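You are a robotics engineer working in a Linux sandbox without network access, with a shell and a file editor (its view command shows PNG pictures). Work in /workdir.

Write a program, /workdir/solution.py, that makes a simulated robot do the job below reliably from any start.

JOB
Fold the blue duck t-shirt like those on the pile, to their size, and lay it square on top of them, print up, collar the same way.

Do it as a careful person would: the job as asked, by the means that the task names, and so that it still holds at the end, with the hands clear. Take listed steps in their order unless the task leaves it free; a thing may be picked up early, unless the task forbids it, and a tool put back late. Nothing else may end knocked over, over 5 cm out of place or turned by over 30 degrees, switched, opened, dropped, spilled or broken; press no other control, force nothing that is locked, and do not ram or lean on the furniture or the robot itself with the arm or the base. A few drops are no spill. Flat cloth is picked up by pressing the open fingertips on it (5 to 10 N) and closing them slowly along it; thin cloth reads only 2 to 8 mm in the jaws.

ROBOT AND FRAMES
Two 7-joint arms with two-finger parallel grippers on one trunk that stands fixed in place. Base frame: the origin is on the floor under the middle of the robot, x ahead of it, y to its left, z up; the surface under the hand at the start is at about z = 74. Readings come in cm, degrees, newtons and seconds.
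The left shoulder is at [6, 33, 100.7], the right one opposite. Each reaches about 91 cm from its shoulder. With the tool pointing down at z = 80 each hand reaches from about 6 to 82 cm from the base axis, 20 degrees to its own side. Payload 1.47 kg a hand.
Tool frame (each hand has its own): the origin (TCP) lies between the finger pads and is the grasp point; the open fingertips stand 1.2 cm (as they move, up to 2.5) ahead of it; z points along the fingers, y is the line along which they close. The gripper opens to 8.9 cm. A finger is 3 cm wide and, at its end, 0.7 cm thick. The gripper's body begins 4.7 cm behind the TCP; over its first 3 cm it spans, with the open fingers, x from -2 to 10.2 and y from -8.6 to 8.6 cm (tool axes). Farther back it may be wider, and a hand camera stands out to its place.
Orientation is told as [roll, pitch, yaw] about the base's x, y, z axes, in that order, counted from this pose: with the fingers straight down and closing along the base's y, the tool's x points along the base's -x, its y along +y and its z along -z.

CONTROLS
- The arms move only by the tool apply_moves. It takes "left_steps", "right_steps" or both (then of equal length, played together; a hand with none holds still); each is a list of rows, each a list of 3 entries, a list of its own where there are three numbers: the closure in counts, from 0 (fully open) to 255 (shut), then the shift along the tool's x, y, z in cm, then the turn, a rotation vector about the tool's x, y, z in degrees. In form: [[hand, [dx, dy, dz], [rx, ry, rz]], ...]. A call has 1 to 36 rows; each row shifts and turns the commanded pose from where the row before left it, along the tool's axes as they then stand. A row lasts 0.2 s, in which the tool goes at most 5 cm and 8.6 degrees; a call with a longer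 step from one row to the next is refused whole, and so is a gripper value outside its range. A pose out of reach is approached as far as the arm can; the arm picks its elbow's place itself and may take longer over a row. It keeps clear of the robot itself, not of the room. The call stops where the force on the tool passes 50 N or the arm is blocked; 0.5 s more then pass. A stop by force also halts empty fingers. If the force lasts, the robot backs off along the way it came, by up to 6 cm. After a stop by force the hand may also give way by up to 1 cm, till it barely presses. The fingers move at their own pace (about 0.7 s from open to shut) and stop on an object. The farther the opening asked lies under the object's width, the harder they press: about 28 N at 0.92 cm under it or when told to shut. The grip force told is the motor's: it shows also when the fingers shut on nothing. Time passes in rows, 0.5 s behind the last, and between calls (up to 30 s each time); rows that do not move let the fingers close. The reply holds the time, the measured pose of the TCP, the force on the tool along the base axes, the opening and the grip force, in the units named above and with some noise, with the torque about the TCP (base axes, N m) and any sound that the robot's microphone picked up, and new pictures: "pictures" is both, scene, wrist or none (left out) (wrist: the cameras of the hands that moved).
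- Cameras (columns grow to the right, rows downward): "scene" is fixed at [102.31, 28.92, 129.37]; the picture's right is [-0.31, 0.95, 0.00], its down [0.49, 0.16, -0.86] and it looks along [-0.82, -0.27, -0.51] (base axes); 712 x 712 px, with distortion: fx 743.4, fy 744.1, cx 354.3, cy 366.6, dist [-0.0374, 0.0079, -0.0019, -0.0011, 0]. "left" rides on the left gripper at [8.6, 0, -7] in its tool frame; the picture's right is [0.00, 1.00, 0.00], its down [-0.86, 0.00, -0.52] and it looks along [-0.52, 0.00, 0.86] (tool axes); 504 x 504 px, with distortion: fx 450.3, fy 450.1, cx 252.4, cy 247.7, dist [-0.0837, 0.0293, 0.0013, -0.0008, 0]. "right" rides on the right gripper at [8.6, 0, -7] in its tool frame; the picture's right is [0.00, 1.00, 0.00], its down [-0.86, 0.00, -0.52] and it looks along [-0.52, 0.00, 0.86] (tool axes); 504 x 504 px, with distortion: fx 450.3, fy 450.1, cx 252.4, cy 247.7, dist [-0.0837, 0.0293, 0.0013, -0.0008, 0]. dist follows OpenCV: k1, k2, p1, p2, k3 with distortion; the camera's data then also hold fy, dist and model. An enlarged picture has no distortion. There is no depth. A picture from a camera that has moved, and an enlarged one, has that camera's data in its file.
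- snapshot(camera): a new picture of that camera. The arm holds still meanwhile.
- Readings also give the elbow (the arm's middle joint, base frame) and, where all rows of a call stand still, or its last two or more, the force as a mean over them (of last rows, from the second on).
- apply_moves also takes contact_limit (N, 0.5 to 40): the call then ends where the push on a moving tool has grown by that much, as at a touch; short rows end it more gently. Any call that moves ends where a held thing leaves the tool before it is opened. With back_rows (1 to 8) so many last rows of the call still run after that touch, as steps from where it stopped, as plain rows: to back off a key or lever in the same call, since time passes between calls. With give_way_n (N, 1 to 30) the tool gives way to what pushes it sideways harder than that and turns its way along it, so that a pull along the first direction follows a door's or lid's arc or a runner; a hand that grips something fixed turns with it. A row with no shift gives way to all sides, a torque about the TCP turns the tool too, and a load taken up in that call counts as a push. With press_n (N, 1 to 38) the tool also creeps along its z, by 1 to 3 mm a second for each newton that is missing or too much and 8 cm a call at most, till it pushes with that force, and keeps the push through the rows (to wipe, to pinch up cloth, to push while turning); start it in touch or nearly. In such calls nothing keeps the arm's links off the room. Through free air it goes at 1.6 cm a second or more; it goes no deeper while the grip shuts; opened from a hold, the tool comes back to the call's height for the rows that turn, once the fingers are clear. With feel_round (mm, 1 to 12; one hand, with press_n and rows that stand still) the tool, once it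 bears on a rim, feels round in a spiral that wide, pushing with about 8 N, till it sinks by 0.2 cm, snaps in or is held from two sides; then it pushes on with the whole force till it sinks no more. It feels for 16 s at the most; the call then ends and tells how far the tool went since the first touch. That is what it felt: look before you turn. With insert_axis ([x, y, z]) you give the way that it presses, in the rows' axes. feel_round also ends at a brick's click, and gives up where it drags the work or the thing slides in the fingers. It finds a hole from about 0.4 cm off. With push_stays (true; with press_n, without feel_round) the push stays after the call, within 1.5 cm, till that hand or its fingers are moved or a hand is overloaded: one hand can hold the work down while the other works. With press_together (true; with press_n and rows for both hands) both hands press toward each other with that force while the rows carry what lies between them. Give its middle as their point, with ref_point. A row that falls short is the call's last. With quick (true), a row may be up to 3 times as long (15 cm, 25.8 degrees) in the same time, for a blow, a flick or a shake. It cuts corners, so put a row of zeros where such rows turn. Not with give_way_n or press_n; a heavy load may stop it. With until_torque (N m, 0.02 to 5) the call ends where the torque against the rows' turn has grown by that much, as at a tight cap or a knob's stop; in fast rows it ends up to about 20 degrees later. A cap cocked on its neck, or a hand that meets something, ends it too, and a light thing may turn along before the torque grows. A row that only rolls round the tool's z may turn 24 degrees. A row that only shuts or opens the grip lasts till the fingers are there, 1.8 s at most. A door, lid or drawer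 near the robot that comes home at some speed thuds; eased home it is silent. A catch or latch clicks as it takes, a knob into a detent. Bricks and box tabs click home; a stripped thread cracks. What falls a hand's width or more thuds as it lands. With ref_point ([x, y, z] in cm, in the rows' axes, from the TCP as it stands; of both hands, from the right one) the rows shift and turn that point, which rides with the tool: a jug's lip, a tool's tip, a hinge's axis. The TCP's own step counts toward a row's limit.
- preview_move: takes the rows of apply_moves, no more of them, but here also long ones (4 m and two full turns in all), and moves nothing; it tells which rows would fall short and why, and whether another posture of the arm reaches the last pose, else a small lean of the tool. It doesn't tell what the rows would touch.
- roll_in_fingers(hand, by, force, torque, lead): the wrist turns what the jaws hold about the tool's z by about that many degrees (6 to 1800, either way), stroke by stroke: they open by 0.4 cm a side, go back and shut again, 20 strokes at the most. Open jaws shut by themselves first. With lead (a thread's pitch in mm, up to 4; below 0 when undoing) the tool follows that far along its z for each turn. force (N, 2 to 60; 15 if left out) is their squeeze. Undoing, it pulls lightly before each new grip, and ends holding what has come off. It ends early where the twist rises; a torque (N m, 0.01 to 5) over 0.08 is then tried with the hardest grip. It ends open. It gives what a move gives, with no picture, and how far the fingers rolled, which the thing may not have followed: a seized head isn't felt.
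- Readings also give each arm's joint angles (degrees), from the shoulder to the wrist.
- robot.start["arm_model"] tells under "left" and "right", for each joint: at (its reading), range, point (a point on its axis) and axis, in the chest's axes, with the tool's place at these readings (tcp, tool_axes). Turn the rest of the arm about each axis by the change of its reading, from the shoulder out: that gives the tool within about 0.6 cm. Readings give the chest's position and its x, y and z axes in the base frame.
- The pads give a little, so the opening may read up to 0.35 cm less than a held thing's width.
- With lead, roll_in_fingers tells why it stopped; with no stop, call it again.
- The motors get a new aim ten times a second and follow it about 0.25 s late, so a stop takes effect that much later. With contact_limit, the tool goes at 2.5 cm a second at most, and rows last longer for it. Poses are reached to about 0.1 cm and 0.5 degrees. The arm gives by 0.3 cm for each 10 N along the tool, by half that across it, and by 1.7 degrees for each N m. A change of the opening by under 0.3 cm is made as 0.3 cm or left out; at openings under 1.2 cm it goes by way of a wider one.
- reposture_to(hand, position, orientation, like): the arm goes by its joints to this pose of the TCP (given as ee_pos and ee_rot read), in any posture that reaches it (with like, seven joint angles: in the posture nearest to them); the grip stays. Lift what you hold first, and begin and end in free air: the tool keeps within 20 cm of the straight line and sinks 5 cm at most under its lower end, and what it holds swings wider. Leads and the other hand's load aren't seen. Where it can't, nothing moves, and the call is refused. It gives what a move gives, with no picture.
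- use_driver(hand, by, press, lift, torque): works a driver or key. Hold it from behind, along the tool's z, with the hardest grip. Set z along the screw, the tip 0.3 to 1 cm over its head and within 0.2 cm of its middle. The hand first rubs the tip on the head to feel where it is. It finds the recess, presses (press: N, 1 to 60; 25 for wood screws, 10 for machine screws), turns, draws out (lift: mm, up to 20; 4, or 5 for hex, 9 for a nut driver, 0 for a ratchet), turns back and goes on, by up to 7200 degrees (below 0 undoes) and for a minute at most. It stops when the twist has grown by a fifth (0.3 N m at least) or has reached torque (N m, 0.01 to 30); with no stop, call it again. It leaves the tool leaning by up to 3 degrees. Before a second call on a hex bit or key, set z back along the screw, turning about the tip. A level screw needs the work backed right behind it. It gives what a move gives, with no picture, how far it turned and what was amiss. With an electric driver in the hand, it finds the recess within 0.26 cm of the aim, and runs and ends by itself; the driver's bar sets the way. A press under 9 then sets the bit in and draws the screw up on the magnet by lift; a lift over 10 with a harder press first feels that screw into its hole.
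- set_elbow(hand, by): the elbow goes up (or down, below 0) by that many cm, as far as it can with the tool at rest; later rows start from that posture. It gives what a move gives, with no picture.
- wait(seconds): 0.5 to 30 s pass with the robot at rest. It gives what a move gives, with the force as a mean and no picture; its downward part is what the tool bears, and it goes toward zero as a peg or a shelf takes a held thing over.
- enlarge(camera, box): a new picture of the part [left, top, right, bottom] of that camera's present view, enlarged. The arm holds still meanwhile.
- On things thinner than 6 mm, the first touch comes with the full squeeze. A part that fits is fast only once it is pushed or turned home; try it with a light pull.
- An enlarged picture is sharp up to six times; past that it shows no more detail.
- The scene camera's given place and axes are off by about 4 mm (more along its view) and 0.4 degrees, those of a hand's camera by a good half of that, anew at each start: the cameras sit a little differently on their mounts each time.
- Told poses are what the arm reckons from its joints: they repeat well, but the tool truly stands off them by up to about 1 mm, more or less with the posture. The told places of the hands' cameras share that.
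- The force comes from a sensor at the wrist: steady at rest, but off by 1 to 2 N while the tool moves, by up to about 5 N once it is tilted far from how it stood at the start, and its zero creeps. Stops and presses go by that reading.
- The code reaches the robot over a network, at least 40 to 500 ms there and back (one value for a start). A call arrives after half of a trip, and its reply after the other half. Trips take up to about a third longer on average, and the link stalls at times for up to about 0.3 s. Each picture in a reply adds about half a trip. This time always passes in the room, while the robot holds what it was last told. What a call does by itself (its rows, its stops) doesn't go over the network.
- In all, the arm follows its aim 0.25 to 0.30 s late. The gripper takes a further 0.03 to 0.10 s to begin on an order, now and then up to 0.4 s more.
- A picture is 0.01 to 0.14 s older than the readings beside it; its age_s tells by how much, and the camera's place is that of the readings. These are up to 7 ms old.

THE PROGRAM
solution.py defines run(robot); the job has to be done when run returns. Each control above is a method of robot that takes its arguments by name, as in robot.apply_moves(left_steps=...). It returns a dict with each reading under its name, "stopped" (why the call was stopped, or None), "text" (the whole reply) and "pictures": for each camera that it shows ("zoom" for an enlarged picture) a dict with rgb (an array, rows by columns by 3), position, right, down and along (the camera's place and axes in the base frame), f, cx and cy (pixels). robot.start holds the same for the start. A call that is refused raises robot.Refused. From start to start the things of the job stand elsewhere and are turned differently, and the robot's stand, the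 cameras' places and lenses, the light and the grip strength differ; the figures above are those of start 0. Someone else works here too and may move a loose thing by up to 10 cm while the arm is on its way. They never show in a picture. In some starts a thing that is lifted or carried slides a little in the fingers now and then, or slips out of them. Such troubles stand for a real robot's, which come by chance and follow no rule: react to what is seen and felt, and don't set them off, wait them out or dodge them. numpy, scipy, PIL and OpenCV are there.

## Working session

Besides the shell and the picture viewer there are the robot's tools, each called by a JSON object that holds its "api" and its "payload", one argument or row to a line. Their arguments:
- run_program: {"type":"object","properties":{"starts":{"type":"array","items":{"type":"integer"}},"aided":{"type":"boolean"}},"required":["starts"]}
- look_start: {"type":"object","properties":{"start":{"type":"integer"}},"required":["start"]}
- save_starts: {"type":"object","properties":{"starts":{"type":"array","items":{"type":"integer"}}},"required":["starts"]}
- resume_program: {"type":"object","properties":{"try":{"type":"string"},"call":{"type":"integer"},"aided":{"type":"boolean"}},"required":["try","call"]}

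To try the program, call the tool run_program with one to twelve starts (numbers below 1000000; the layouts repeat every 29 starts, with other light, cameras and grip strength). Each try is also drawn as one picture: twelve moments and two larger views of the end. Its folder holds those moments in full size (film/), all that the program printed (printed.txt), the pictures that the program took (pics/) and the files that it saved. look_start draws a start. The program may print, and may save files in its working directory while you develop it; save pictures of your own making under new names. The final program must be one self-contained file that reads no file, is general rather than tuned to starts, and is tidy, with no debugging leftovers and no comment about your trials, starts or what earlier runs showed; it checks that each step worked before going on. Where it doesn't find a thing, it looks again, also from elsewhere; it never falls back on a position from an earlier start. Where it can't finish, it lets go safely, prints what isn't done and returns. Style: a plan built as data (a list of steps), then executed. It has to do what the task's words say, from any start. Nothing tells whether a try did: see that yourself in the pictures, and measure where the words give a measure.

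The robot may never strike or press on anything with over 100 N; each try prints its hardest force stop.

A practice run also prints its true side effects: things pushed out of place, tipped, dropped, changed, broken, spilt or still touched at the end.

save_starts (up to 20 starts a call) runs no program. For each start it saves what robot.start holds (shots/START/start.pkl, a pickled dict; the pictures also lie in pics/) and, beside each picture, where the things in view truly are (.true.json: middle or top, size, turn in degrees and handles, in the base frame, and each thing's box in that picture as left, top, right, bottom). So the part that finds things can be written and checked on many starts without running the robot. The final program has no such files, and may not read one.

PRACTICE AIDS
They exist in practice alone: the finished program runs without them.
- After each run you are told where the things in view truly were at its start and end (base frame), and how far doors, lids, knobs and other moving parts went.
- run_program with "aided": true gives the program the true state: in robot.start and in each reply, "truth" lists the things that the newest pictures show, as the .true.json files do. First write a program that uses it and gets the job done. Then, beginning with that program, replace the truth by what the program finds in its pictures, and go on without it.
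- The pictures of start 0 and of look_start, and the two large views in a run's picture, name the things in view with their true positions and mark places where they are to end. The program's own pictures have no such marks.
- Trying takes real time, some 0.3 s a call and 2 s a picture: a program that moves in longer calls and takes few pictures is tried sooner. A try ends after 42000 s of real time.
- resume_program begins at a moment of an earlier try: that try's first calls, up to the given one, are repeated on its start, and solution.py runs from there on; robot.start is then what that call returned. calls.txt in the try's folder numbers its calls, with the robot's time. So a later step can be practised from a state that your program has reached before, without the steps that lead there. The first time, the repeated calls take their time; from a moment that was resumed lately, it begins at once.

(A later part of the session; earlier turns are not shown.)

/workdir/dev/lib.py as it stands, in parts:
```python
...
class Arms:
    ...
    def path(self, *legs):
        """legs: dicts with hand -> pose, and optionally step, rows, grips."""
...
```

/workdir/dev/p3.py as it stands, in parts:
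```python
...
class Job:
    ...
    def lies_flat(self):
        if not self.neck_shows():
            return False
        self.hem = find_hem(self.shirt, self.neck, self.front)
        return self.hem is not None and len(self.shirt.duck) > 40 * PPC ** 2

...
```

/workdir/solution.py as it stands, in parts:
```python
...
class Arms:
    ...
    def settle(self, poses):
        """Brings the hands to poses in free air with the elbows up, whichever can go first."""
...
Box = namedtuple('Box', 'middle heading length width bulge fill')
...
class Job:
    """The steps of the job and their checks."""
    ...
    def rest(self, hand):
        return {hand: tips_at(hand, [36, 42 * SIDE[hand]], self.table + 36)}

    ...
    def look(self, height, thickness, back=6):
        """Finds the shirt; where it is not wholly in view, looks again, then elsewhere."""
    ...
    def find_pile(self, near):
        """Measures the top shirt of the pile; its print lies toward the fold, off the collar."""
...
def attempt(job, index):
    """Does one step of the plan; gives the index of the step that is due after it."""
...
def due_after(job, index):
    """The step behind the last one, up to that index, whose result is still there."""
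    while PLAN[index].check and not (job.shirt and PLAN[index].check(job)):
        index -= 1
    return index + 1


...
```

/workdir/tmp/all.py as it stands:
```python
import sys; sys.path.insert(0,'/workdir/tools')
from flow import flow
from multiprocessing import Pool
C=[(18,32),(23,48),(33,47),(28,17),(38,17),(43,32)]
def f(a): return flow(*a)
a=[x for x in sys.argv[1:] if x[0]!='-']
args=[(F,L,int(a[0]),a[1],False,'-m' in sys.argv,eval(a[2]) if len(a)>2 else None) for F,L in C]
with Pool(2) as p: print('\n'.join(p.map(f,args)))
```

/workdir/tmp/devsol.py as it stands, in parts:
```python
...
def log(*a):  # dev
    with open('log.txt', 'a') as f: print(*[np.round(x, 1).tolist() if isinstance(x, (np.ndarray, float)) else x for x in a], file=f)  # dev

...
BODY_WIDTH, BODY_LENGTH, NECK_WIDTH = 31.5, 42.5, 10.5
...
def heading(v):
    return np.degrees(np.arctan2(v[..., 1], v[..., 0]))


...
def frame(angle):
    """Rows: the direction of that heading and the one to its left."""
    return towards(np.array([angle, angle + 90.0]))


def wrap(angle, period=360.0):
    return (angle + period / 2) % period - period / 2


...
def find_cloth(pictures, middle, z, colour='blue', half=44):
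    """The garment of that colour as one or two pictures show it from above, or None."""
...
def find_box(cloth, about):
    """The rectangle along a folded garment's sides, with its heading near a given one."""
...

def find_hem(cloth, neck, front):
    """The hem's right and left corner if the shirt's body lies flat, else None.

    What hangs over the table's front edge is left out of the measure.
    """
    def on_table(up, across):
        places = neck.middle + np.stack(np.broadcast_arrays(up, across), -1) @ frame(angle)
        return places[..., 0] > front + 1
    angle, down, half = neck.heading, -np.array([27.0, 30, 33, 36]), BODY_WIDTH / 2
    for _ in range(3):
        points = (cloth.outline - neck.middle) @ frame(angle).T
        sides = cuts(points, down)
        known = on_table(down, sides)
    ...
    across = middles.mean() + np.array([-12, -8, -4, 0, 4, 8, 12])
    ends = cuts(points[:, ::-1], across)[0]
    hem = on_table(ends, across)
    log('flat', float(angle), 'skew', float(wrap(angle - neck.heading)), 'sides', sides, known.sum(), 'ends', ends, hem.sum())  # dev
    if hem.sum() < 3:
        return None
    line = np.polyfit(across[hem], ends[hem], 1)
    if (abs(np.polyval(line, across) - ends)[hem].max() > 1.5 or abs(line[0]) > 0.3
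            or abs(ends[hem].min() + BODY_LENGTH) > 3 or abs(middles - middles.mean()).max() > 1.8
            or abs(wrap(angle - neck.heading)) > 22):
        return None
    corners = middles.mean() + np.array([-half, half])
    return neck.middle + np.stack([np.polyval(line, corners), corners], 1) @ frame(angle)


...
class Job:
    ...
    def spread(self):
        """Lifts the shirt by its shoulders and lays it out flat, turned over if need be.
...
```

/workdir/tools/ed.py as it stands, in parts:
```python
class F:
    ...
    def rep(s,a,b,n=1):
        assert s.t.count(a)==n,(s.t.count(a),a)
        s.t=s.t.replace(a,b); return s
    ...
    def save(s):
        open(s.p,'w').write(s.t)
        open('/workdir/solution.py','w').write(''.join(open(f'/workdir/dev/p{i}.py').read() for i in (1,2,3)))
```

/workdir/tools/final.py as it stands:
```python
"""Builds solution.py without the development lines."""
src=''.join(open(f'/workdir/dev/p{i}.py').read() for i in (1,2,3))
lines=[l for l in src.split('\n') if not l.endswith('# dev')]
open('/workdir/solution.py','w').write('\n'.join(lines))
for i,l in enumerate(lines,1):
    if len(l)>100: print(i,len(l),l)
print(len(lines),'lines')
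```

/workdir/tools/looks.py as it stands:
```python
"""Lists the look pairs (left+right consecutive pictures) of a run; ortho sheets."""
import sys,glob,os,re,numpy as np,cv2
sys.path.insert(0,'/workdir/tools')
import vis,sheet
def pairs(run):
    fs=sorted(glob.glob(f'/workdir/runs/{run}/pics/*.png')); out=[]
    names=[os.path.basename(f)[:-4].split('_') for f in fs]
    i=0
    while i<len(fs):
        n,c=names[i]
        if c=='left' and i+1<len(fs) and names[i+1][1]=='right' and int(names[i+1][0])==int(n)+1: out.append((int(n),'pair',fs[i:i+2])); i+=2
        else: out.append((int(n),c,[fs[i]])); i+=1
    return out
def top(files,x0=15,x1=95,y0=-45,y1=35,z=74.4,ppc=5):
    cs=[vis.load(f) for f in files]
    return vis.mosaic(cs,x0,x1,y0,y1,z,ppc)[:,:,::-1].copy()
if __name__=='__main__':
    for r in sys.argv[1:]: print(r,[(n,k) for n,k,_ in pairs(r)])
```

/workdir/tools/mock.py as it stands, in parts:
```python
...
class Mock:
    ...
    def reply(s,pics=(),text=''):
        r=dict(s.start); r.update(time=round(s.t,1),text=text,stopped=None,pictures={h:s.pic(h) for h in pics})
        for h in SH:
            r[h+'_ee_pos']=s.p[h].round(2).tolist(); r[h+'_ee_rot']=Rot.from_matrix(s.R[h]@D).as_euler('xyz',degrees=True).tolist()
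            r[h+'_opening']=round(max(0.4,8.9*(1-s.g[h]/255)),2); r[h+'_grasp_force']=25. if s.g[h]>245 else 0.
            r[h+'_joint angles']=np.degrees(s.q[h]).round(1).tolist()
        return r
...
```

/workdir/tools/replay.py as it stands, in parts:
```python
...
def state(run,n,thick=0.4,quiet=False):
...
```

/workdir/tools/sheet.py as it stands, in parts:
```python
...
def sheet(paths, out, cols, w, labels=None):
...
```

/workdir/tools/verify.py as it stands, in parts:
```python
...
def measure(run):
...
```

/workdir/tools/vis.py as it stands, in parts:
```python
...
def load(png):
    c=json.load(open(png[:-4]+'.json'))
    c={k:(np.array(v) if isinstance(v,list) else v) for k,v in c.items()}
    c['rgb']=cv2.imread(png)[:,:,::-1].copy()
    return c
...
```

```bash
cd /workdir && ls -d runs/02[456]*; tail -32 runs/026*/solution.py | cut -c1-260; grep -n "snapshot" runs/028_start408/calls.txt | sed -n '10,30p' | tr '\n' ';'; echo;  grep -n "snapshot" runs/028_start419/calls.txt | sed -n '10,24p' | tr '\n' ';'; python - <<'EOF'
import sys; sys.path[:0]=['/workdir/tools']
import looks
for r in ('028_start408','028_start419','023_start220','023_start218'): print(r,[(n,k) for n,k,f in looks.pairs(r) if n<180])
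EOF
```

```text
runs/024_start220
runs/025_start220
runs/026_start220
def due_after(job, index):
    """The step behind the last one, up to that index, whose result is still there."""
    while PLAN[index].check and not (job.shirt and PLAN[index].check(job)):
        index -= 1
    return index + 1


def run(robot):
    job = Job(robot)
    index, tries = 0, [step.tries for step in PLAN]
    while index < len(PLAN) and all(tries[index:]):
        if time.time() - T0 > {2: 9500, 3: 11500, 4: 12000, 5: 12500, 6: 13000}.get(index, 1e9): break  # dev
        tries[index] -= 1
        index = attempt(job, index)
    undone = [step.name for step in PLAN[index:]]
    if len(undone) > 1 and job.tray_home is not None and job.on_pile(job.place):
        undone = undone[:-1] if attempt(job, len(PLAN) - 1) == len(PLAN) else undone
    if undone:
        print('Not done: ' + '; '.join(undone))


def run(robot):
    arms = Arms(robot); arms.opening = dict.fromkeys(HANDS, 0.0)
    arms.aim = {'left': np.array([51.3, 33.1, 114.9, 150.0, 13.9, -8.0]), 'right': np.array([67.4, 21.5, 113.8, -210.0, 30.8, 48.1])}
    hold = Hold(left=(np.array([0, 9.6]), 90.0, np.array([0, -16])), right=(np.array([0, -9.6]), -270.0, np.array([0, 16])))
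    legs = arms.slackened(hold.lay(np.array([39.2, -8.4]), 60.0, towards(240), 74.0, LAY_FLAT))
    for part in (legs[:3], legs[3:7], legs[7:]):
        try:
            arms.go(part, pictures='scene')
        except Setback as e:
            print(e)
        print({h: arms.reply[h + '_wrist_force'] for h in HANDS})
47:47 105.6 s snapshot;48:48 105.8 s snapshot;57:57 133.0 s snapshot;58:58 133.3 s snapshot;67:67 159.9 s snapshot;68:68 160.1 s snapshot;77:77 185.8 s snapshot;78:78 186.1 s snapshot;87:87 213.2 s snapshot;88:88 213.5 s snapshot;92:92 218.1 s snapshot;93:93 218.4 s snapshot;116:116 298.4 s snapshot;117:117 298.7 s snapshot;121:121 308.4 s snapshot;122:122 308.7 s snapshot;135:135 345.8 s snapshot;136:136 346.1 s snapshot;145:145 373.4 s snapshot;146:146 373.7 s snapshot;155:155 406.5 s snapshot;
47:47 95.1 s snapshot;48:48 95.3 s snapshot;57:57 119.9 s snapshot;58:58 120.1 s snapshot;62:62 124.0 s snapshot;63:63 124.1 s snapshot;76:76 163.1 s snapshot;77:77 163.2 s snapshot;86:86 189.0 s snapshot;87:87 189.2 s snapshot;91:91 198.6 s snapshot;92:92 198.8 s snapshot;105:105 240.0 s snapshot;106:106 240.2 s snapshot;110:110 243.8 s snapshot;028_start408 [(0, 'left'), (0, 'right'), (0, 'scene'), (4, 'pair'), (7, 'right'), (10, 'right'), (12, 'right'), (18, 'pair'), (31, 'right'), (36, 'right'), (42, 'left'), (42, 'right'), (50, 'left'), (50, 'right'), (61, 'pair'), (74, 'pair'), (87, 'pair'), (99, 'pair'), (112, 'pair'), (117, 'pair'), (125, 'left'), (125, 'right'), (131, 'left'), (131, 'right'), (137, 'left'), (137, 'right'), (146, 'pair'), (152, 'pair'), (158, 'left'), (158, 'right'), (168, 'pair'), (179, 'pair')]
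028_start419 [(0, 'left'), (0, 'right'), (0, 'scene'), (4, 'pair'), (7, 'right'), (10, 'right'), (12, 'right'), (17, 'pair'), (31, 'right'), (36, 'right'), (42, 'left'), (42, 'right'), (49, 'left'), (49, 'right'), (61, 'pair'), (74, 'pair'), (80, 'pair'), (88, 'left'), (88, 'right'), (98, 'pair'), (111, 'pair'), (117, 'pair'), (124, 'left'), (124, 'right'), (134, 'pair'), (139, 'pair'), (146, 'left'), (146, 'right'), (155, 'pair'), (161, 'pair'), (168, 'left'), (168, 'right'), (177, 'pair')]
023_start220 [(0, 'left'), (0, 'right'), (0, 'scene'), (4, 'pair'), (8, 'right'), (10, 'right'), (13, 'right'), (18, 'pair'), (33, 'right'), (37, 'right'), (44, 'left'), (44, 'right'), (52, 'left'), (52, 'right'), (63, 'pair'), (69, 'pair'), (77, 'left'), (77, 'right'), (88, 'pair'), (104, 'pair'), (110, 'pair'), (117, 'left'), (117, 'right'), (123, 'left'), (123, 'right'), (130, 'left'), (130, 'right'), (139, 'pair'), (151, 'pair'), (156, 'pair'), (163, 'left'), (163, 'right'), (172, 'pair')]
023_start218 [(0, 'left'), (0, 'right'), (0, 'scene'), (4, 'pair'), (7, 'right'), (10, 'right'), (13, 'right'), (18, 'pair'), (32, 'right'), (37, 'right'), (44, 'left'), (44, 'right'), (52, 'left'), (52, 'right'), (60, 'left'), (60, 'right'), (71, 'pair'), (84, 'pair'), (90, 'pair'), (97, 'left'), (97, 'right'), (104, 'left'), (104, 'right'), (111, 'left'), (111, 'right'), (120, 'pair'), (126, 'pair'), (133, 'left'), (133, 'right'), (142, 'pair'), (148, 'pair'), (154, 'left'), (154, 'right'), (164, 'pair'), (175, 'pair')]
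```

```bash
cd /workdir && cat > tools/resume.py <<'EOF'
"""Builds a solution.py that goes on from a laid-out shirt. usage: resume.py front left x y seconds [pile]"""
import sys
F,L,x,y,T=map(float,sys.argv[1:6])
src=''.join(open(f'/workdir/dev/p{i}.py').read() for i in (1,2,3))
src+=f'''

def run(robot):
    job = Job(robot); F, L = {F}, {L}; t0 = robot.start['time']
    job.front, job.left = F, L
    job.pile = Box(np.array([F + 21, L - 116]), 2, 21.3, 17.4, 0, 1); job.pile_top = 78.2
    job.tray = np.array([max(57, F + 16) if F > 35 else F + 21, max(L - 85, -60), -90.0])
    job.arms.settle(job.rest('left')); print(job.find_pile(job.pile.middle))
    job.place = np.array([{x}, {y}]); job.spreads = 1
    job.look(54, 0.4)
    index = due_after(job, 3)
    while 3 <= index < 5 and job.arms.reply['time'] < t0 + {T}:
        index = attempt(job, index)
    print('index', index)
'''
open('/workdir/solution.py','w').write(src)
EOF
python tools/resume.py 43.1 32.5 68 0 150 && sed -n 16,24p solution.py | cut -c1-200
```

```text
from scipy.spatial.transform import Rotation
import sys, time  # dev
T0 = time.time()  # dev
def log(*a):  # dev
    with open('log.txt', 'a') as f: print(*[np.round(x, 1).tolist() if isinstance(x, (np.ndarray, float)) else x for x in a], file=f)  # dev

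HANDS = ('left', 'right')
OTHER = {'left': 'right', 'right': 'left'}
SIDE = {'left': 1, 'right': -1}
```

{"api": "resume_program", "payload": {
  "try": "028_start419",
  "call": 87
}}

```text
start 419: the program ran to its end; ended at 302 s after 55 calls; force stops 0; side effects: none; picture: runs/029_start419/film.png
truly, at the start (base frame, cm): blue duck t-shirt middle [61.3, -0.9, 77.5], its own corners (two of the hem, then the upper outer ends) [[64.6, -3.7, 74.6], [58.8, -2.5, 74.5], [52.6, -3.9, 74.5], [66.1, 2.8, 74.5]], the middle of its top edge [55.6, 0.7, 76.6], 20% lying open; washing tray middle [61.1, -1.9, 77.2], turned -91.0 degrees
truly, at the end (base frame, cm): blue duck t-shirt middle [53.2, -14.9, 74.1], its own corners (two of the hem, then the upper outer ends) [[42.7, -29.8, 63.3], [58.5, -35.4, 76.7], [74.8, -17.4, 74.9], [44.5, -3.4, 74.7]], the middle of its top edge [59.8, 1.9, 75.0], 65% lying open
True
lay it flat, print up: the result does not look right
lay it flat, print up: the result does not look right
lay it flat, print up: the result does not look right
lay it flat, print up: laying it out again does not help
index 2
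```

```bash
cd /workdir && python tools/final.py && ls runs/029_start419 runs/029_start419/pics | tr '\n' ' '; cut -c1-200 runs/029_start419/log.txt; python - <<'EOF'
import sys; sys.path[:0]=['/workdir/tools','/workdir']
import looks,sheet,vis,cv2,glob,numpy as np,solution as S
r='029_start419'; ims=[];labs=[]
for n,k,f in looks.pairs(r):
    if k=='pair': ims.append(looks.top(f,20,100,-45,35,ppc=5)); labs.append(str(n))
    elif k=='scene' and n>0: ims.append(cv2.resize(cv2.imread(f[0] if isinstance(f,(list,tuple)) else f),(400,400))); labs.append(str(n))
sheet.sheet(ims,'/workdir/tmp/a.png',4,400,labs)
EOF
```

```text
1436 lines
runs/029_start419: calls.txt film film.png log.txt pics printed.txt solution.py  runs/029_start419/pics: 113_right.json 113_right.png 116_right.json 116_right.png 118_right.json 118_right.png 121_right.json 121_right.png 125_left.json 125_left.png 126_right.json 126_right.png 132_scene.json 132_scene.png 137_left.json 137_left.png 138_right.json 138_right.png 143_left.json 143_left.png 144_right.json 144_right.png 150_scene.json 150_scene.png 155_left.json 155_left.png 156_right.json 156_right.png 162_scene.json 162_scene.png 167_left.json 167_left.png 168_right.json 168_right.png 173_left.json 173_left.png 174_right.json 174_right.png   settle t=191.1 real=2481  L [36.0 42.1 112.4] Fz0 o=8.84 j[-16 -30   0 119   0  91   0] R [60.7 -24.0 127.9] Fz-0 o=8.88 j[ 5 -6 -2 87 19 64 -9]
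  settle t=192.9 real=2485  L [36.0 42.0 112.4] Fz-0 o=8.84 j[-16 -30   0 119   0  91   0] R [52.2 -64.0 128.0] Fz-0 o=8.88 j[-42 -14   9 104 -13  41   8]
  settle t=195.1 real=2492  L [36.0 42.0 112.4] Fz0 o=8.84 j[-16 -30   0 119   0  91   0] R [63.3 -67.5 110.0] Fz-1 o=8.88 j[ -2  13 -26  97 -32  36  26]
  settle t=197.8 real=2500  L [36.0 42.0 112.4] Fz-0 o=8.84 j[-16 -30   0 119   0  91   0] R [48.5 -87.2 110.0] Fz-0 o=8.88 j[-71  19  16  88  32  44 -23]
pile 77.5 [63.6, -83.6] 1.7 21.6 17.7 0.2 1.0
  settle t=201.8 real=2513  L [58.9 16.0 128.0] Fz-0 o=8.84 j[ 28 -10 -13  94  15  55  -8] R [48.5 -87.3 109.9] Fz-0 o=8.88 j[-71  19  16  88  32  44 -23]
  settle t=204.6 real=2520  L [58.9 16.1 128.0] Fz-0 o=8.84 j[ 28 -10 -13  94  15  55  -8] R [58.9 -15.9 128.0] Fz-0 o=8.88 j[ 27 -10 -13  94  15  55  -8]
   t=206.2 real=2524  L [59.0 15.9 128.1] Fz0 o=8.84 j[ 28  -9 -13  94  15  55  -8] R [59.0 -16.0 128.0] Fz0 o=8.88 j[ 27  -9 -13  94  15  55  -9]
look [68.9, -6.2] area 1285 duck 72 True
neck 0.2 [79.2, 12.4] 67.4
flat 61.1 skew -6.3 sides [[-13.9, -14.0, -14.2, -14.4], [14.3, 14.3, 14.1, 13.8]] 8 ends [-41.4, -42.6, -42.8, -42.9, -42.9, -43.1, -43.0] 7
neck 0.2 [79.2, 12.4] 67.4
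STEP lay it flat, print up t 206.2 real 2528
shoulders [65.0, 14.3] [89.5, 2.8] (np.float64(82.31224686807747), np.float64(9.5)) (np.float64(26.027522831460644), np.float64(9.5)) span 25.4 sure True print True
choose spread 576 480 cost 18.6 strain 326.5 {7: 296.6, 9: 1.8, 10: 2.3, 11: 1.6, 14: 24.2} 1 -4.9 0 [79.1, 18.0] (0, 0)
choose draw_near 756 120 cost 14.7 strain 0.3 {} 30 [65.8, -2.3] 19 225
  settle t=216.3 real=2555  L [50.5 15.9 96.5] Fz-0 o=8.84 j[ 25   2  -4 116   0  63  96] R [59.0 -16.0 128.0] Fz0 o=8.88 j[ 27  -9 -13  94  15  55  -9]
  settle t=218.6 real=2562  L [50.5 15.9 96.5] Fz0 o=8.84 j[ 25   1  -4 116   0  63  96] R [59.0 -19.0 96.5] Fz-1 o=8.88 j[15 15  0 98  0 66 30]
   t=223.2 real=2618  L [61.2 5.4 76.8] Fz3 o=0.4 j[ 26  42   1  90  -1  48 102] R [70.2 -9.8 76.8] Fz2 o=0.4 j[19 56  1 65  0 59 35]
   t=225.0 real=2654  L [61.2 5.5 78.4] Fz-1 o=0.4 j[ 26  41   1  90   0  50 102] R [70.1 -10.0 78.5] Fz-1 o=0.4 j[19 55  1 65  0 61 35]
pull 2.1 2.6
   t=230.1 real=2724  L [35.3 3.8 96.5] Fz-0 o=3.0 j[ 42 -10   2 128   0  62 120] R [49.0 -27.4 96.4] Fz-0 o=3.0 j[ 11  -6  -3 124   0  62  23]
  settle t=233.4 real=2732  L [57.2 11.3 128.0] Fz0 o=3.0 j[ 37 -12 -16  99  12  48  -7] R [49.0 -27.4 96.4] Fz0 o=3.0 j[ 11  -6  -3 124   0  62  23]
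  settle t=234.9 real=2736  L [57.2 11.3 128.0] Fz-0 o=3.0 j[ 37 -12 -16  99  12  48  -7] R [60.5 -21.7 128.0] Fz0 o=3.0 j[ 13  -8  -6  91  18  59 -10]
   t=236.2 real=2739  L [57.1 11.1 128.0] Fz-0 o=8.88 j[ 37 -12 -16  99  12  48  -7] R [60.5 -21.7 127.9] Fz-0 o=8.84 j[12 -8 -6 91 18 59 -9]
look [54.9, -14.4] area 917 duck 75 False
  settle t=239.0 real=2748  L [46.6 2.4 132.0] Fz-1 o=8.88 j[ 35 -17  -1  96  11  58  -6] R [60.5 -21.7 127.9] Fz-0 o=8.84 j[12 -8 -6 91 18 59 -9]
  settle t=240.2 real=2752  L [46.6 2.3 132.0] Fz-0 o=8.88 j[ 35 -17  -1  96  11  58  -6] R [48.9 -29.4 132.0] Fz-1 o=8.84 j[ -4 -24  -1  96  19  75  -9]
   t=241.8 real=2756  L [46.6 2.3 132.0] Fz-1 o=8.88 j[ 35 -17  -1  96  11  58  -6] R [48.8 -29.3 131.9] Fz-0 o=8.84 j[ -4 -24   0  96  19  76  -9]
look [54.9, -14.2] area 924 duck 76 True
neck 1.1 [59.9, 2.6] 65.7
flat 60.8 skew -4.9 sides [[-17.2, -19.2, -15.0, -10.8], [6.1, 4.0, 2.1, 0.4]] 4 ends [-35.4, -37.0, -38.7, -36.6, -30.0, -23.0, -15.3] 3
neck 1.1 [59.9, 2.6] 65.7
STEP lay it flat, print up t 241.8 real 2759
shoulders [48.4, 4.7] [68.4, -5.2] (np.float64(82.87123281937684), np.float64(7.5)) (np.float64(42.18790752230507), np.float64(7.5)) span 21.8 sure True print True
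choose spread 576 120 cost 16.0 strain 2.3 {10: 1.1, 11: 0.8, 14: 0.4} 1 -3.7 0 [75.1, 6.0] (0, 0)
  settle t=245.2 real=2768  L [42.8 12.3 96.4] Fz-0 o=8.88 j[ 26  -9   3 127   0  62  22] R [48.9 -29.4 131.9] Fz-0 o=8.84 j[ -4 -24   0  96  19  76  -9]
  settle t=247.6 real=2776  L [42.9 12.2 96.5] Fz0 o=8.88 j[ 26  -9   3 127   0  62  22] R [56.6 -15.8 96.4] Fz-0 o=8.84 j[ 19  12   0 102   0  66  66]
   t=250.9 real=2858  L [48.1 2.0 76.8] Fz1 o=0.36 j[ 33  27   3 116  -2  37  31] R [66.6 -7.0 76.8] Fz2 o=0.32 j[23 51  1 75 -1 54 72]
   t=254.5 real=2940  L [44.1 -24.4 114.9] Fz-1 o=0.36 j[ 49  28  16  59 -17  70  34] R [63.2 -36.2 115.0] Fz-0 o=0.32 j[-8 18  3 65  7 91 25]
pull 0.6 0.6
   t=260.9 real=3022  L [56.7 25.2 96.5] Fz-0 o=2.96 j[ -1   9  10 107  -2  65 -20] R [74.0 -5.8 96.4] Fz-0 o=3.04 j[20 41  3 65 -2 56 53]
  settle t=263.2 real=3030  L [56.0 8.6 127.9] Fz-0 o=2.96 j[ 36 -12 -12  99  13  49  -8] R [74.0 -5.9 96.4] Fz0 o=3.0 j[20 41  3 65 -2 56 53]
  settle t=265.3 real=3037  L [56.0 8.5 127.9] Fz-0 o=2.96 j[ 36 -12 -12  99  13  49  -8] R [60.6 -23.7 128.0] Fz-0 o=3.0 j[  6  -6  -2  88  19  64 -10]
   t=267.4 real=3043  L [56.0 8.4 128.1] Fz-0 o=8.88 j[ 36 -12 -12  99  13  49  -7] R [60.6 -23.7 128.0] Fz-1 o=8.88 j[  6  -6  -2  87  19  64 -10]
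look [69.5, -6.6] area 1232 duck 71 True
neck 0.7 [78.8, 12.7] 69.6
flat 62.4 skew -7.2 sides [[-13.9, -14.0, -14.2, -14.4], [14.1, 14.2, 14.2, 14.0]] 8 ends [-42.0, -42.3, -42.2, -42.4, -42.6, -42.6, -42.5] 7
neck 0.7 [78.8, 12.7] 69.6
STEP lay it flat, print up t 267.4 real 3047
shoulders [65.2, 13.8] [89.5, 3.4] (np.float64(-256.49859077166724), np.float64(9.0)) (np.float64(33.6826048542231), np.float64(9.5)) span 25.0 sure True print True
choose spread 1152 600 cost 12.5 strain 516.8 {0: 379.6, 1: 6.9, 2: 11.6, 3: 7.9, 5: 60.0, 14: 50.5} -1 53.2 0 [55.1, 22.0] (0, 0)
choose draw_near 756 120 cost 15.0 strain 0.2 {} 30 [65.4, -1.9] 19 225
  settle t=277.5 real=3082  L [50.1 16.1 96.4] Fz0 o=8.88 j[ 26   1  -5 116   0  63  96] R [60.6 -23.7 128.0] Fz-0 o=8.88 j[  6  -6  -2  87  19  64 -10]
  settle t=279.9 real=3088  L [50.1 16.1 96.5] Fz-0 o=8.88 j[ 26   1  -5 116   0  63  96] R [58.5 -18.9 96.5] Fz0 o=8.88 j[13 14  3 99 -1 66 30]
   t=284.4 real=3177  L [61.1 5.7 77.0] Fz4 o=0.76 j[ 25  42   1  91  -1  47 102] R [69.9 -9.6 76.8] Fz3 o=0.4 j[20 56  0 65  0 59 35]
   t=286.3 real=3238  L [61.0 5.8 78.5] Fz-1 o=0.72 j[ 25  40   1  91  -1  49 102] R [69.9 -9.8 78.4] Fz-0 o=0.4 j[20 55  0 65  0 61 35]
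pull 1.6 1.9
   t=291.3 real=3329  L [35.2 3.9 96.4] Fz-0 o=3.04 j[ 42 -11   3 129   0  62 119] R [48.6 -26.9 96.4] Fz0 o=3.0 j[ 12  -7  -4 125   0  62  24]
  settle t=294.6 real=3339  L [57.2 11.2 128.1] Fz-1 o=3.04 j[ 38 -13 -16 100  12  47  -7] R [48.6 -26.9 96.4] Fz0 o=3.0 j[ 12  -7  -4 125   0  62  24]
  settle t=296.1 real=3343  L [57.2 11.1 128.0] Fz-1 o=3.04 j[ 38 -13 -16 100  12  47  -7] R [60.6 -22.1 128.0] Fz-0 o=3.0 j[ 13  -8  -7  91  18  59 -10]
   t=297.5 real=3347  L [57.1 11.1 128.0] Fz-0 o=8.88 j[ 38 -13 -16 100  12  47  -7] R [60.6 -22.2 128.0] Fz0 o=8.88 j[ 13  -8  -7  92  18  58 -10]
look [55.0, -14.6] area 952 duck 75 False
  settle t=299.5 real=3355  L [46.4 2.2 132.0] Fz-1 o=8.88 j[ 35 -17  -1  96  11  58  -6] R [60.5 -22.3 128.0] Fz-0 o=8.88 j[ 13  -8  -7  92  18  58 -10]
  settle t=300.8 real=3359  L [46.6 2.3 132.0] Fz-1 o=8.88 j[ 35 -17  -1  96  11  58  -6] R [49.0 -29.6 132.0] Fz-0 o=8.88 j[ -5 -24   0  96  20  75 -10]
   t=301.6 real=3361  L [46.7 2.4 132.0] Fz-1 o=8.88 j[ 35 -17  -1  96  11  58  -6] R [49.0 -29.5 132.0] Fz0 o=8.88 j[ -5 -23   0  95  19  76  -9]
look [55.0, -14.4] area 960 duck 75 True
neck 0.9 [60.4, 3.1] 65.2
flat 63.1 skew -2.1 sides [[-14.5, -15.7, -16.5, -16.3], [7.1, 5.6, 4.0, 2.5]] 4 ends [-37.3, -38.3, -39.4, -40.1, -33.2, -25.5, -18.6] 3
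neck 0.9 [60.4, 3.1] 65.2
STEP lay it flat, print up t 301.6 real 3365
SETBACK laying it out again does not help
```

View /workdir/tmp/a.png

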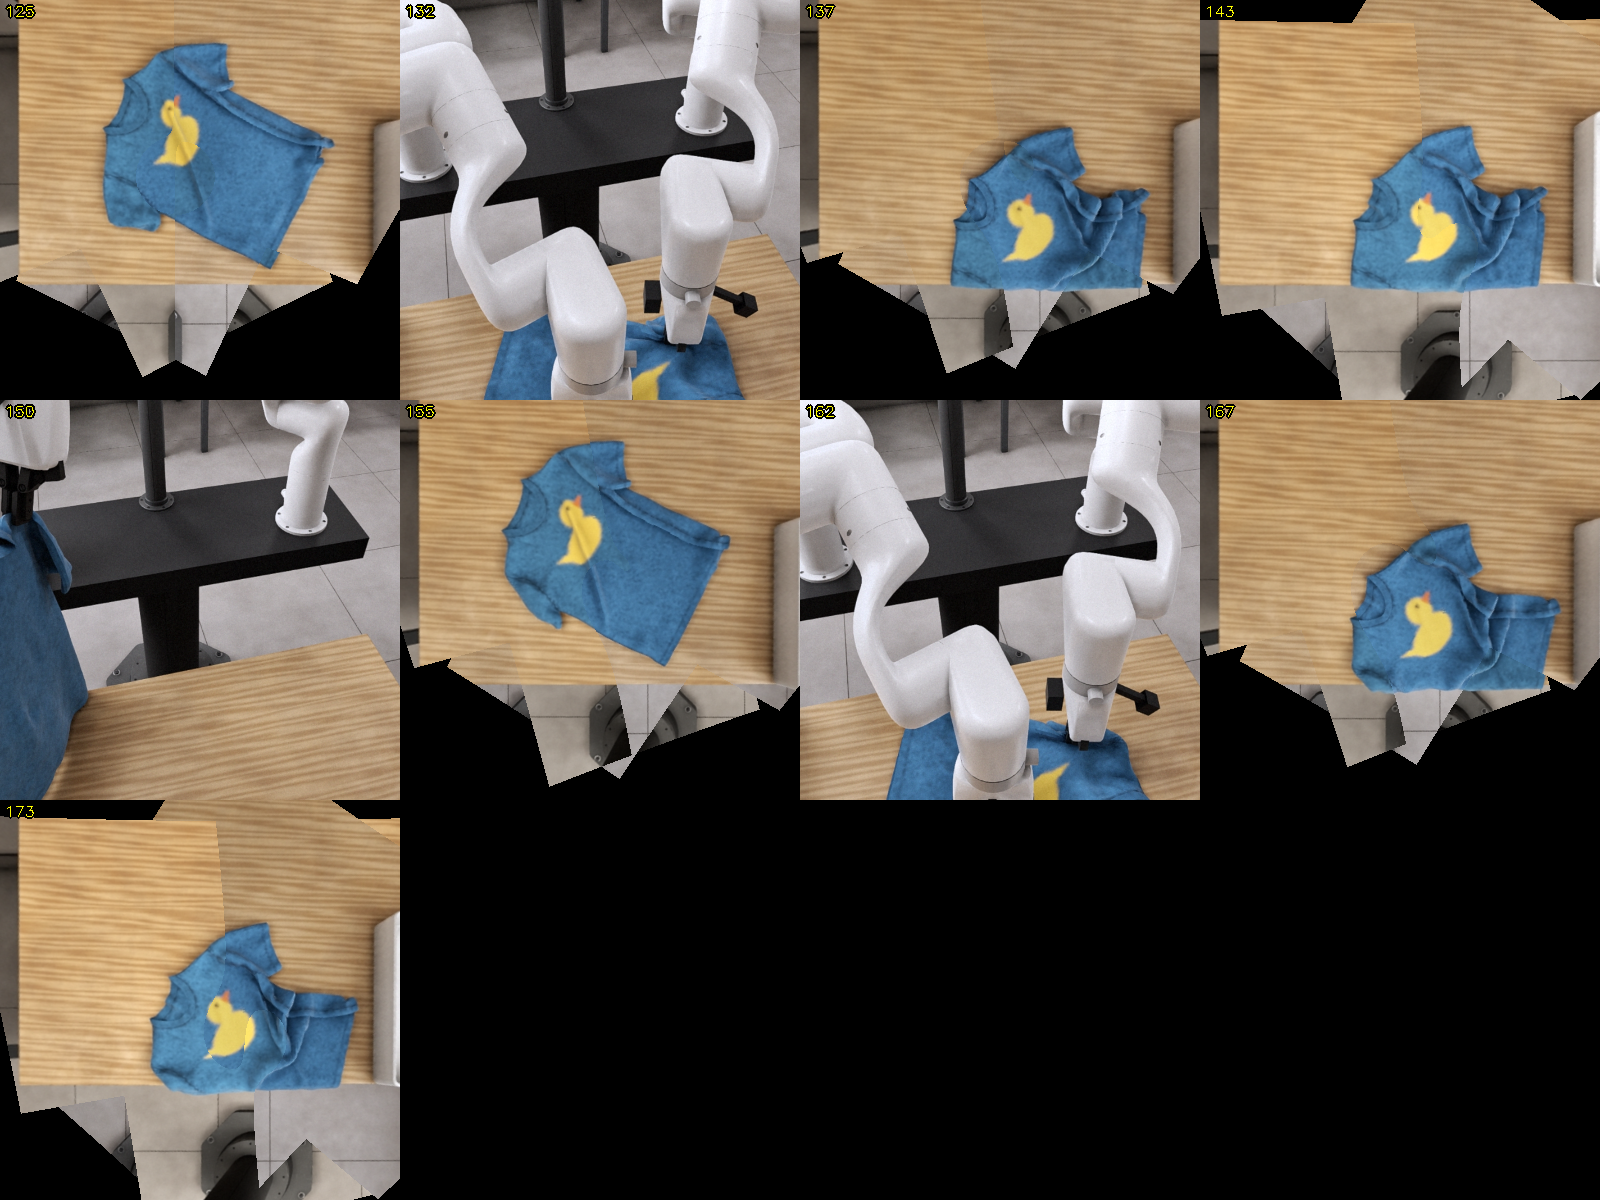

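```bash
cd /workdir && cat > tmp/e_z.py <<'EOF'
import sys; sys.path[:0]=['/workdir/tools']
from ed import F
F('p2.py').rep('def find_hem(cloth, neck, front):','def find_hem(cloth, neck, front, tuck):').rep('''    What hangs over the table's front edge is left out of the measure.
''','''    What hangs over the table's front edge is left out of the measure. The body may be narrower
    than it should by the width of a tuck.
''').rep('''            or abs(ends[hem].min() + BODY_LENGTH) > 3 or abs(middles - middles.mean()).max() > 1.8
            or abs(wrap(angle - neck.heading)) > 22):''','''            or abs(ends[hem].min() + BODY_LENGTH) > 3 or abs(wrap(angle - neck.heading)) > 22
            or abs(middles - middles.mean()).max() > tuck / 2):''').save()
F('p3.py').rep('''        self.hem = find_hem(self.shirt, self.neck, self.front)
''','''        # A tuck that laying out again does not remove goes under with its side.
        self.hem = find_hem(self.shirt, self.neck, self.front, 3.6 if self.spreads < 3 else 5.0)
''').save()
EOF
python tmp/e_z.py && cat dev/p?.py > tmp/devsol.py && python tools/final.py && cp solution.py tmp/candidate.py && python tools/resume.py 43.1 32.5 68 0 150 && sed -i 's/while 3 <= index < 5/while 3 <= index < 6/' solution.py && tail -14 solution.py
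```

```text
1438 lines


def run(robot):
    job = Job(robot); F, L = 43.1, 32.5; t0 = robot.start['time']
    job.front, job.left = F, L
    job.pile = Box(np.array([F + 21, L - 116]), 2, 21.3, 17.4, 0, 1); job.pile_top = 78.2
    job.tray = np.array([max(57, F + 16) if F > 35 else F + 21, max(L - 85, -60), -90.0])
    job.arms.settle(job.rest('left')); print(job.find_pile(job.pile.middle))
    job.place = np.array([68.0, 0.0]); job.spreads = 1
    job.look(54, 0.4)
    index = due_after(job, 3)
    while 3 <= index < 6 and job.arms.reply['time'] < t0 + 150.0:
        index = attempt(job, index)
    print('index', index)
```

{"api": "resume_program", "payload": {
  "try": "028_start419",
  "call": 87
}}

```text
start 419: the program ran to its end; ended at 317 s after 61 calls; force stops 0; side effects: none; picture: runs/030_start419/film.png
truly, at the start (base frame, cm): blue duck t-shirt middle [61.3, -0.9, 77.5], its own corners (two of the hem, then the upper outer ends) [[64.6, -3.7, 74.6], [58.8, -2.5, 74.5], [52.6, -3.9, 74.5], [66.1, 2.8, 74.5]], the middle of its top edge [55.6, 0.7, 76.6], 20% lying open; washing tray middle [61.1, -1.9, 77.2], turned -91.0 degrees
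truly, at the end (base frame, cm): blue duck t-shirt middle [57.7, 1.0, 74.9], its own corners (two of the hem, then the upper outer ends) [[53.9, -21.7, 74.2], [58.2, -21.3, 74.2], [49.0, 12.2, 74.5], [63.8, 12.3, 74.5]], the middle of its top edge [59.7, 20.6, 74.2], 45% lying open
True
lay it flat, print up: the result does not look right
lay it flat, print up: the result does not look right
fold the sides under: the result does not look right
index 2
```

```bash
cd /workdir && cp dev_b7/solution.py solution.py; grep -v "^ " runs/030_start419/log.txt | cut -c1-220 | tail -22; python - <<'EOF'
import sys; sys.path[:0]=['/workdir/tools','/workdir']
import looks,sheet,vis,cv2,glob,numpy as np,solution as S
r='030_start419'; ims=[];labs=[]
for n,k,f in looks.pairs(r):
    if n<150: continue
    if k=='pair': ims.append(looks.top(f,30,100,-35,35,ppc=7)); labs.append(str(n))
    elif k=='scene' and n>0: ims.append(cv2.resize(cv2.imread(f[0] if isinstance(f,(list,tuple)) else f),(490,490))); labs.append(str(n))
sheet.sheet(ims,'/workdir/tmp/a.png',3,490,labs)
EOF
```

```text
choose spread 576 120 cost 13.6 strain 4.0 {10: 0.6, 14: 3.4} 1 -3.5 180 [55.1, -18.0] (0, 0)
pull 2.0 1.3
look [63.1, -3.6] area 1223 duck 0 True
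neck 1.0 [53.1, -22.8] -122.0
flat -117.1 skew 4.8 sides [[-14.3, -14.1, -13.7, -13.3], [13.8, 13.8, 13.9, 13.9]] 8 ends [-43.6, -43.5, -43.2, -42.9, -42.6, -42.4, -42.6] 7
neck 1.0 [53.1, -22.8] -122.0
STEP lay it flat, print up t 261.0 real 1209
shoulders [66.7, -24.9] [44.3, -12.8] (np.float64(-83.04502642746239), np.float64(9.5)) (np.float64(-166.9734111194304), np.float64(8.5)) span 24.5 sure True print False
choose spread 576 120 cost 21.4 strain 0.4 {} -1 -1.5 180 [71.1, 10.0] (0, 0)
pull 2.1 1.9
look [66.7, -1.1] area 1342 duck 74 True
neck 1.2 [74.9, 19.6] 69.8
flat 67.5 skew -2.4 sides [[-15.7, -15.7, -15.8, -15.8], [15.6, 15.8, 15.8, 15.8]] 8 ends [-43.1, -43.1, -43.1, -43.0, -42.8, -42.7, -42.6] 7
STEP fold the sides under t 285.4 real 1537
choose fold_sides 144 120 cost 2.4 strain 1.5 {4: 0.5, 10: 0.9} 1 left 85 [57.1, 0.0]
pull 0.7 0.3
look [57.6, -0.7] area 644 duck 77 True
box [58.0, -0.2] 83.6 43.5 15.1 bulge 3.2 fill 1.0 duck [7.0, -1.5]
look [57.7, -0.6] area 643 duck 79 True
box [58.0, -0.1] 83.7 43.3 15.1 bulge 3.1 fill 1.0 duck [7.0, -1.7]
neck 10.1 [59.8, 21.5] 87.3
neck 10.1 [59.8, 21.5] 87.3
```

View /workdir/tmp/a.png

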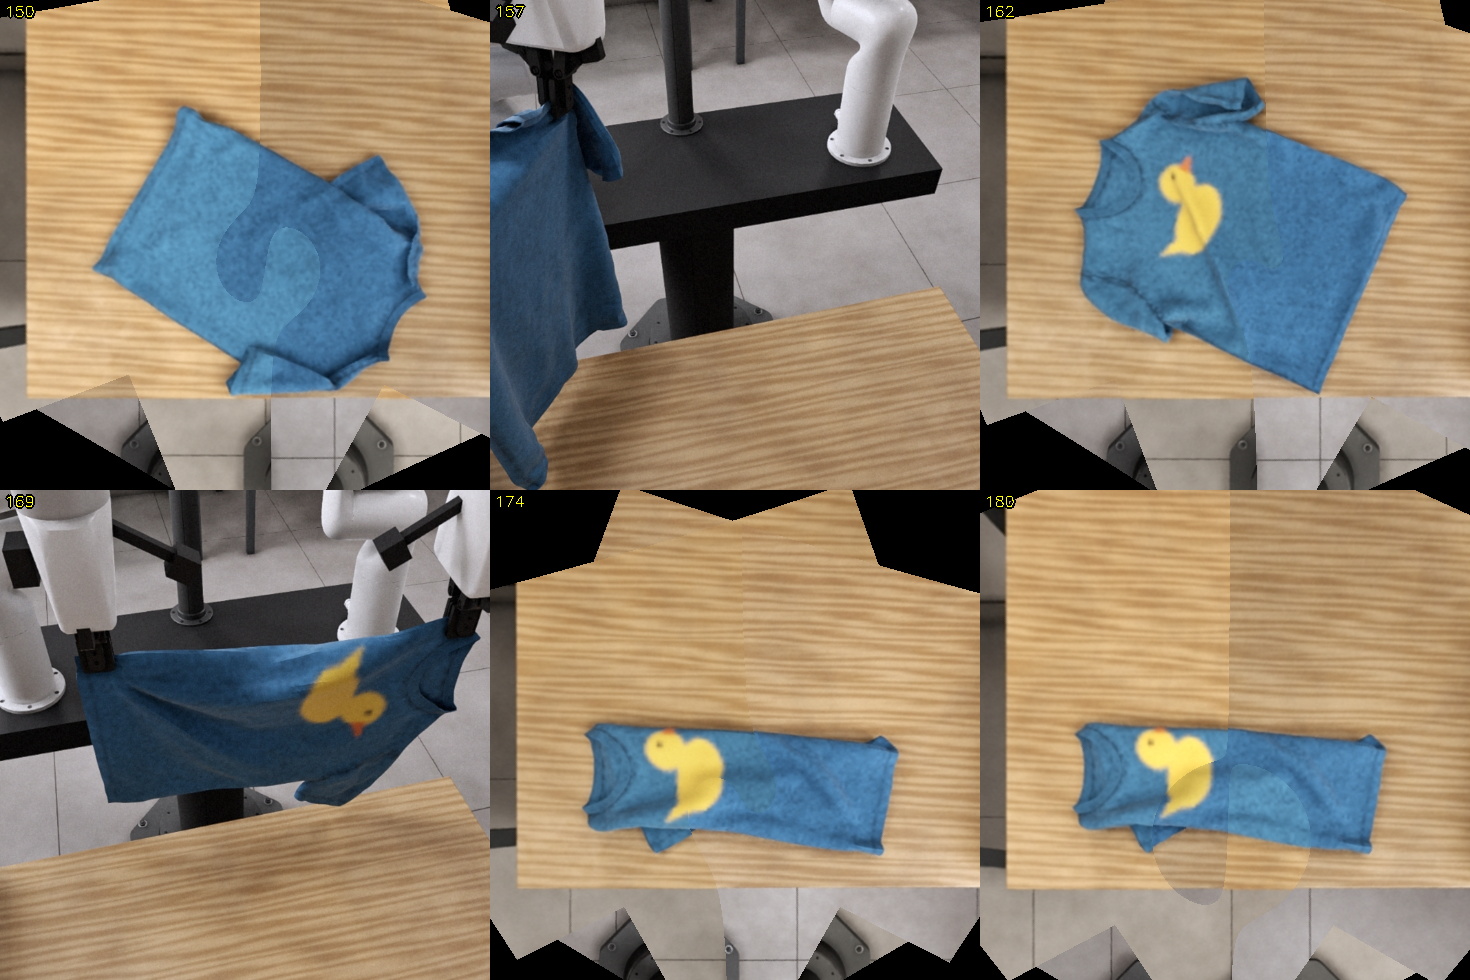

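```bash
cd /workdir && cat dev/p?.py > tmp/devsol.py && python tools/final.py && (timeout 250 python tmp/all.py 0 up 2>&1 | grep -E "^==|Traceback|Error" | tail -8; timeout 250 python tmp/all.py 0 down "(6,2)" -m -2 2>&1 | grep -E "^==|Traceback|Error" | tail -8); python - <<'EOF'
import sys,pickle; sys.path[:0]=['/workdir/tools','/workdir','/workdir/tmp']
import replay,numpy as np,devsol as S,glob,vis
for r,ns in (('028_start426',(309,342,373,404,434)),('023_start220',(151,)),('023_start218',(175,))):
    f=[x for x in sorted(glob.glob(f'/workdir/runs/{r}/pics/*_right.png')) if int(x.split('/')[-1][:3]) in (10,12,13)]
    pics=[vis.load(x) for x in f]; c=pics[0]; near=c['position'][:2]+c['along'][:2]*(78-c['position'][2])/c['along'][2]
    top=S.find_cloth(pics,near,78,'green'); box=S.find_box(top,S.heading(top.middle-top.duck.mean(0)))
    for n in ns:
        job,m,out=replay.state(r,n); job.pattern=(top.duck-top.duck.mean(0))[::20]@S.frame(box.heading).T; job.perform=lambda *a:0
        i=S.due_after(job,2); job.spread()
        print(r,n,'due',i,'misfit %.1f'%job.neck.misfit,[o[:95] for o in out if o.startswith(('choose','shoulders'))][-1])
EOF
python tools/final.py; grep -c "# dev\|log(" solution.py; mkdir -p dev_b8 && cp dev/p?.py solution.py dev_b8/
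```

```text
1438 lines
== F=18 L=32 v0 up mirror=False steps=10 done=True sim=248 cpu=7
== F=23 L=48 v0 up mirror=False steps=10 done=True sim=247 cpu=9
== F=33 L=47 v0 up mirror=False steps=10 done=True sim=249 cpu=10
== F=28 L=17 v0 up mirror=False steps=10 done=True sim=249 cpu=8
== F=38 L=17 v0 up mirror=False steps=10 done=True sim=250 cpu=8
== F=43 L=32 v0 up mirror=False steps=10 done=True sim=249 cpu=6
== F=18 L=32 v0 down mirror=True steps=14 done=True sim=489 cpu=12
== F=23 L=48 v0 down mirror=True steps=14 done=True sim=487 cpu=11
== F=33 L=47 v0 down mirror=True steps=14 done=True sim=488 cpu=10
== F=28 L=17 v0 down mirror=True steps=14 done=True sim=491 cpu=11
== F=38 L=17 v0 down mirror=True steps=14 done=True sim=494 cpu=11
== F=43 L=32 v0 down mirror=True steps=14 done=True sim=489 cpu=12
028_start426 309 due 3 misfit 1.3 choose spread 576 120 cost 3.4 strain 0.0 {} -1 1.8 0 [39.1, 21.0] (0, 0)
028_start426 342 due 3 misfit 2.8 choose spread 576 120 cost 3.4 strain 0.1 {} -1 5.7 0 [39.1, 21.0] (0, 0)
028_start426 373 due 3 misfit 1.3 choose spread 576 120 cost 3.4 strain 0.1 {} -1 2.8 0 [39.1, 21.0] (0, 0)
028_start426 404 due 3 misfit 1.1 choose spread 576 120 cost 3.2 strain 0.0 {} -1 -0.7 0 [39.1, 21.0] (0, 0)
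028_start426 434 due 3 misfit 1.5 choose spread 576 120 cost 3.0 strain 0.0 {} -1 2.7 0 [39.1, 21.0] (0, 0)
023_start220 151 due 3 misfit 2.0 choose spread 576 240 cost 11.1 strain 0.0 {} -1 -3.8 0 [39.2, -8.4] (0, 0)
023_start218 175 due 3 misfit 2.3 choose spread 576 240 cost 13.1 strain 0.0 {} -1 2.8 0 [50.4, -13.3] (0, 0)
1438 lines
0
```

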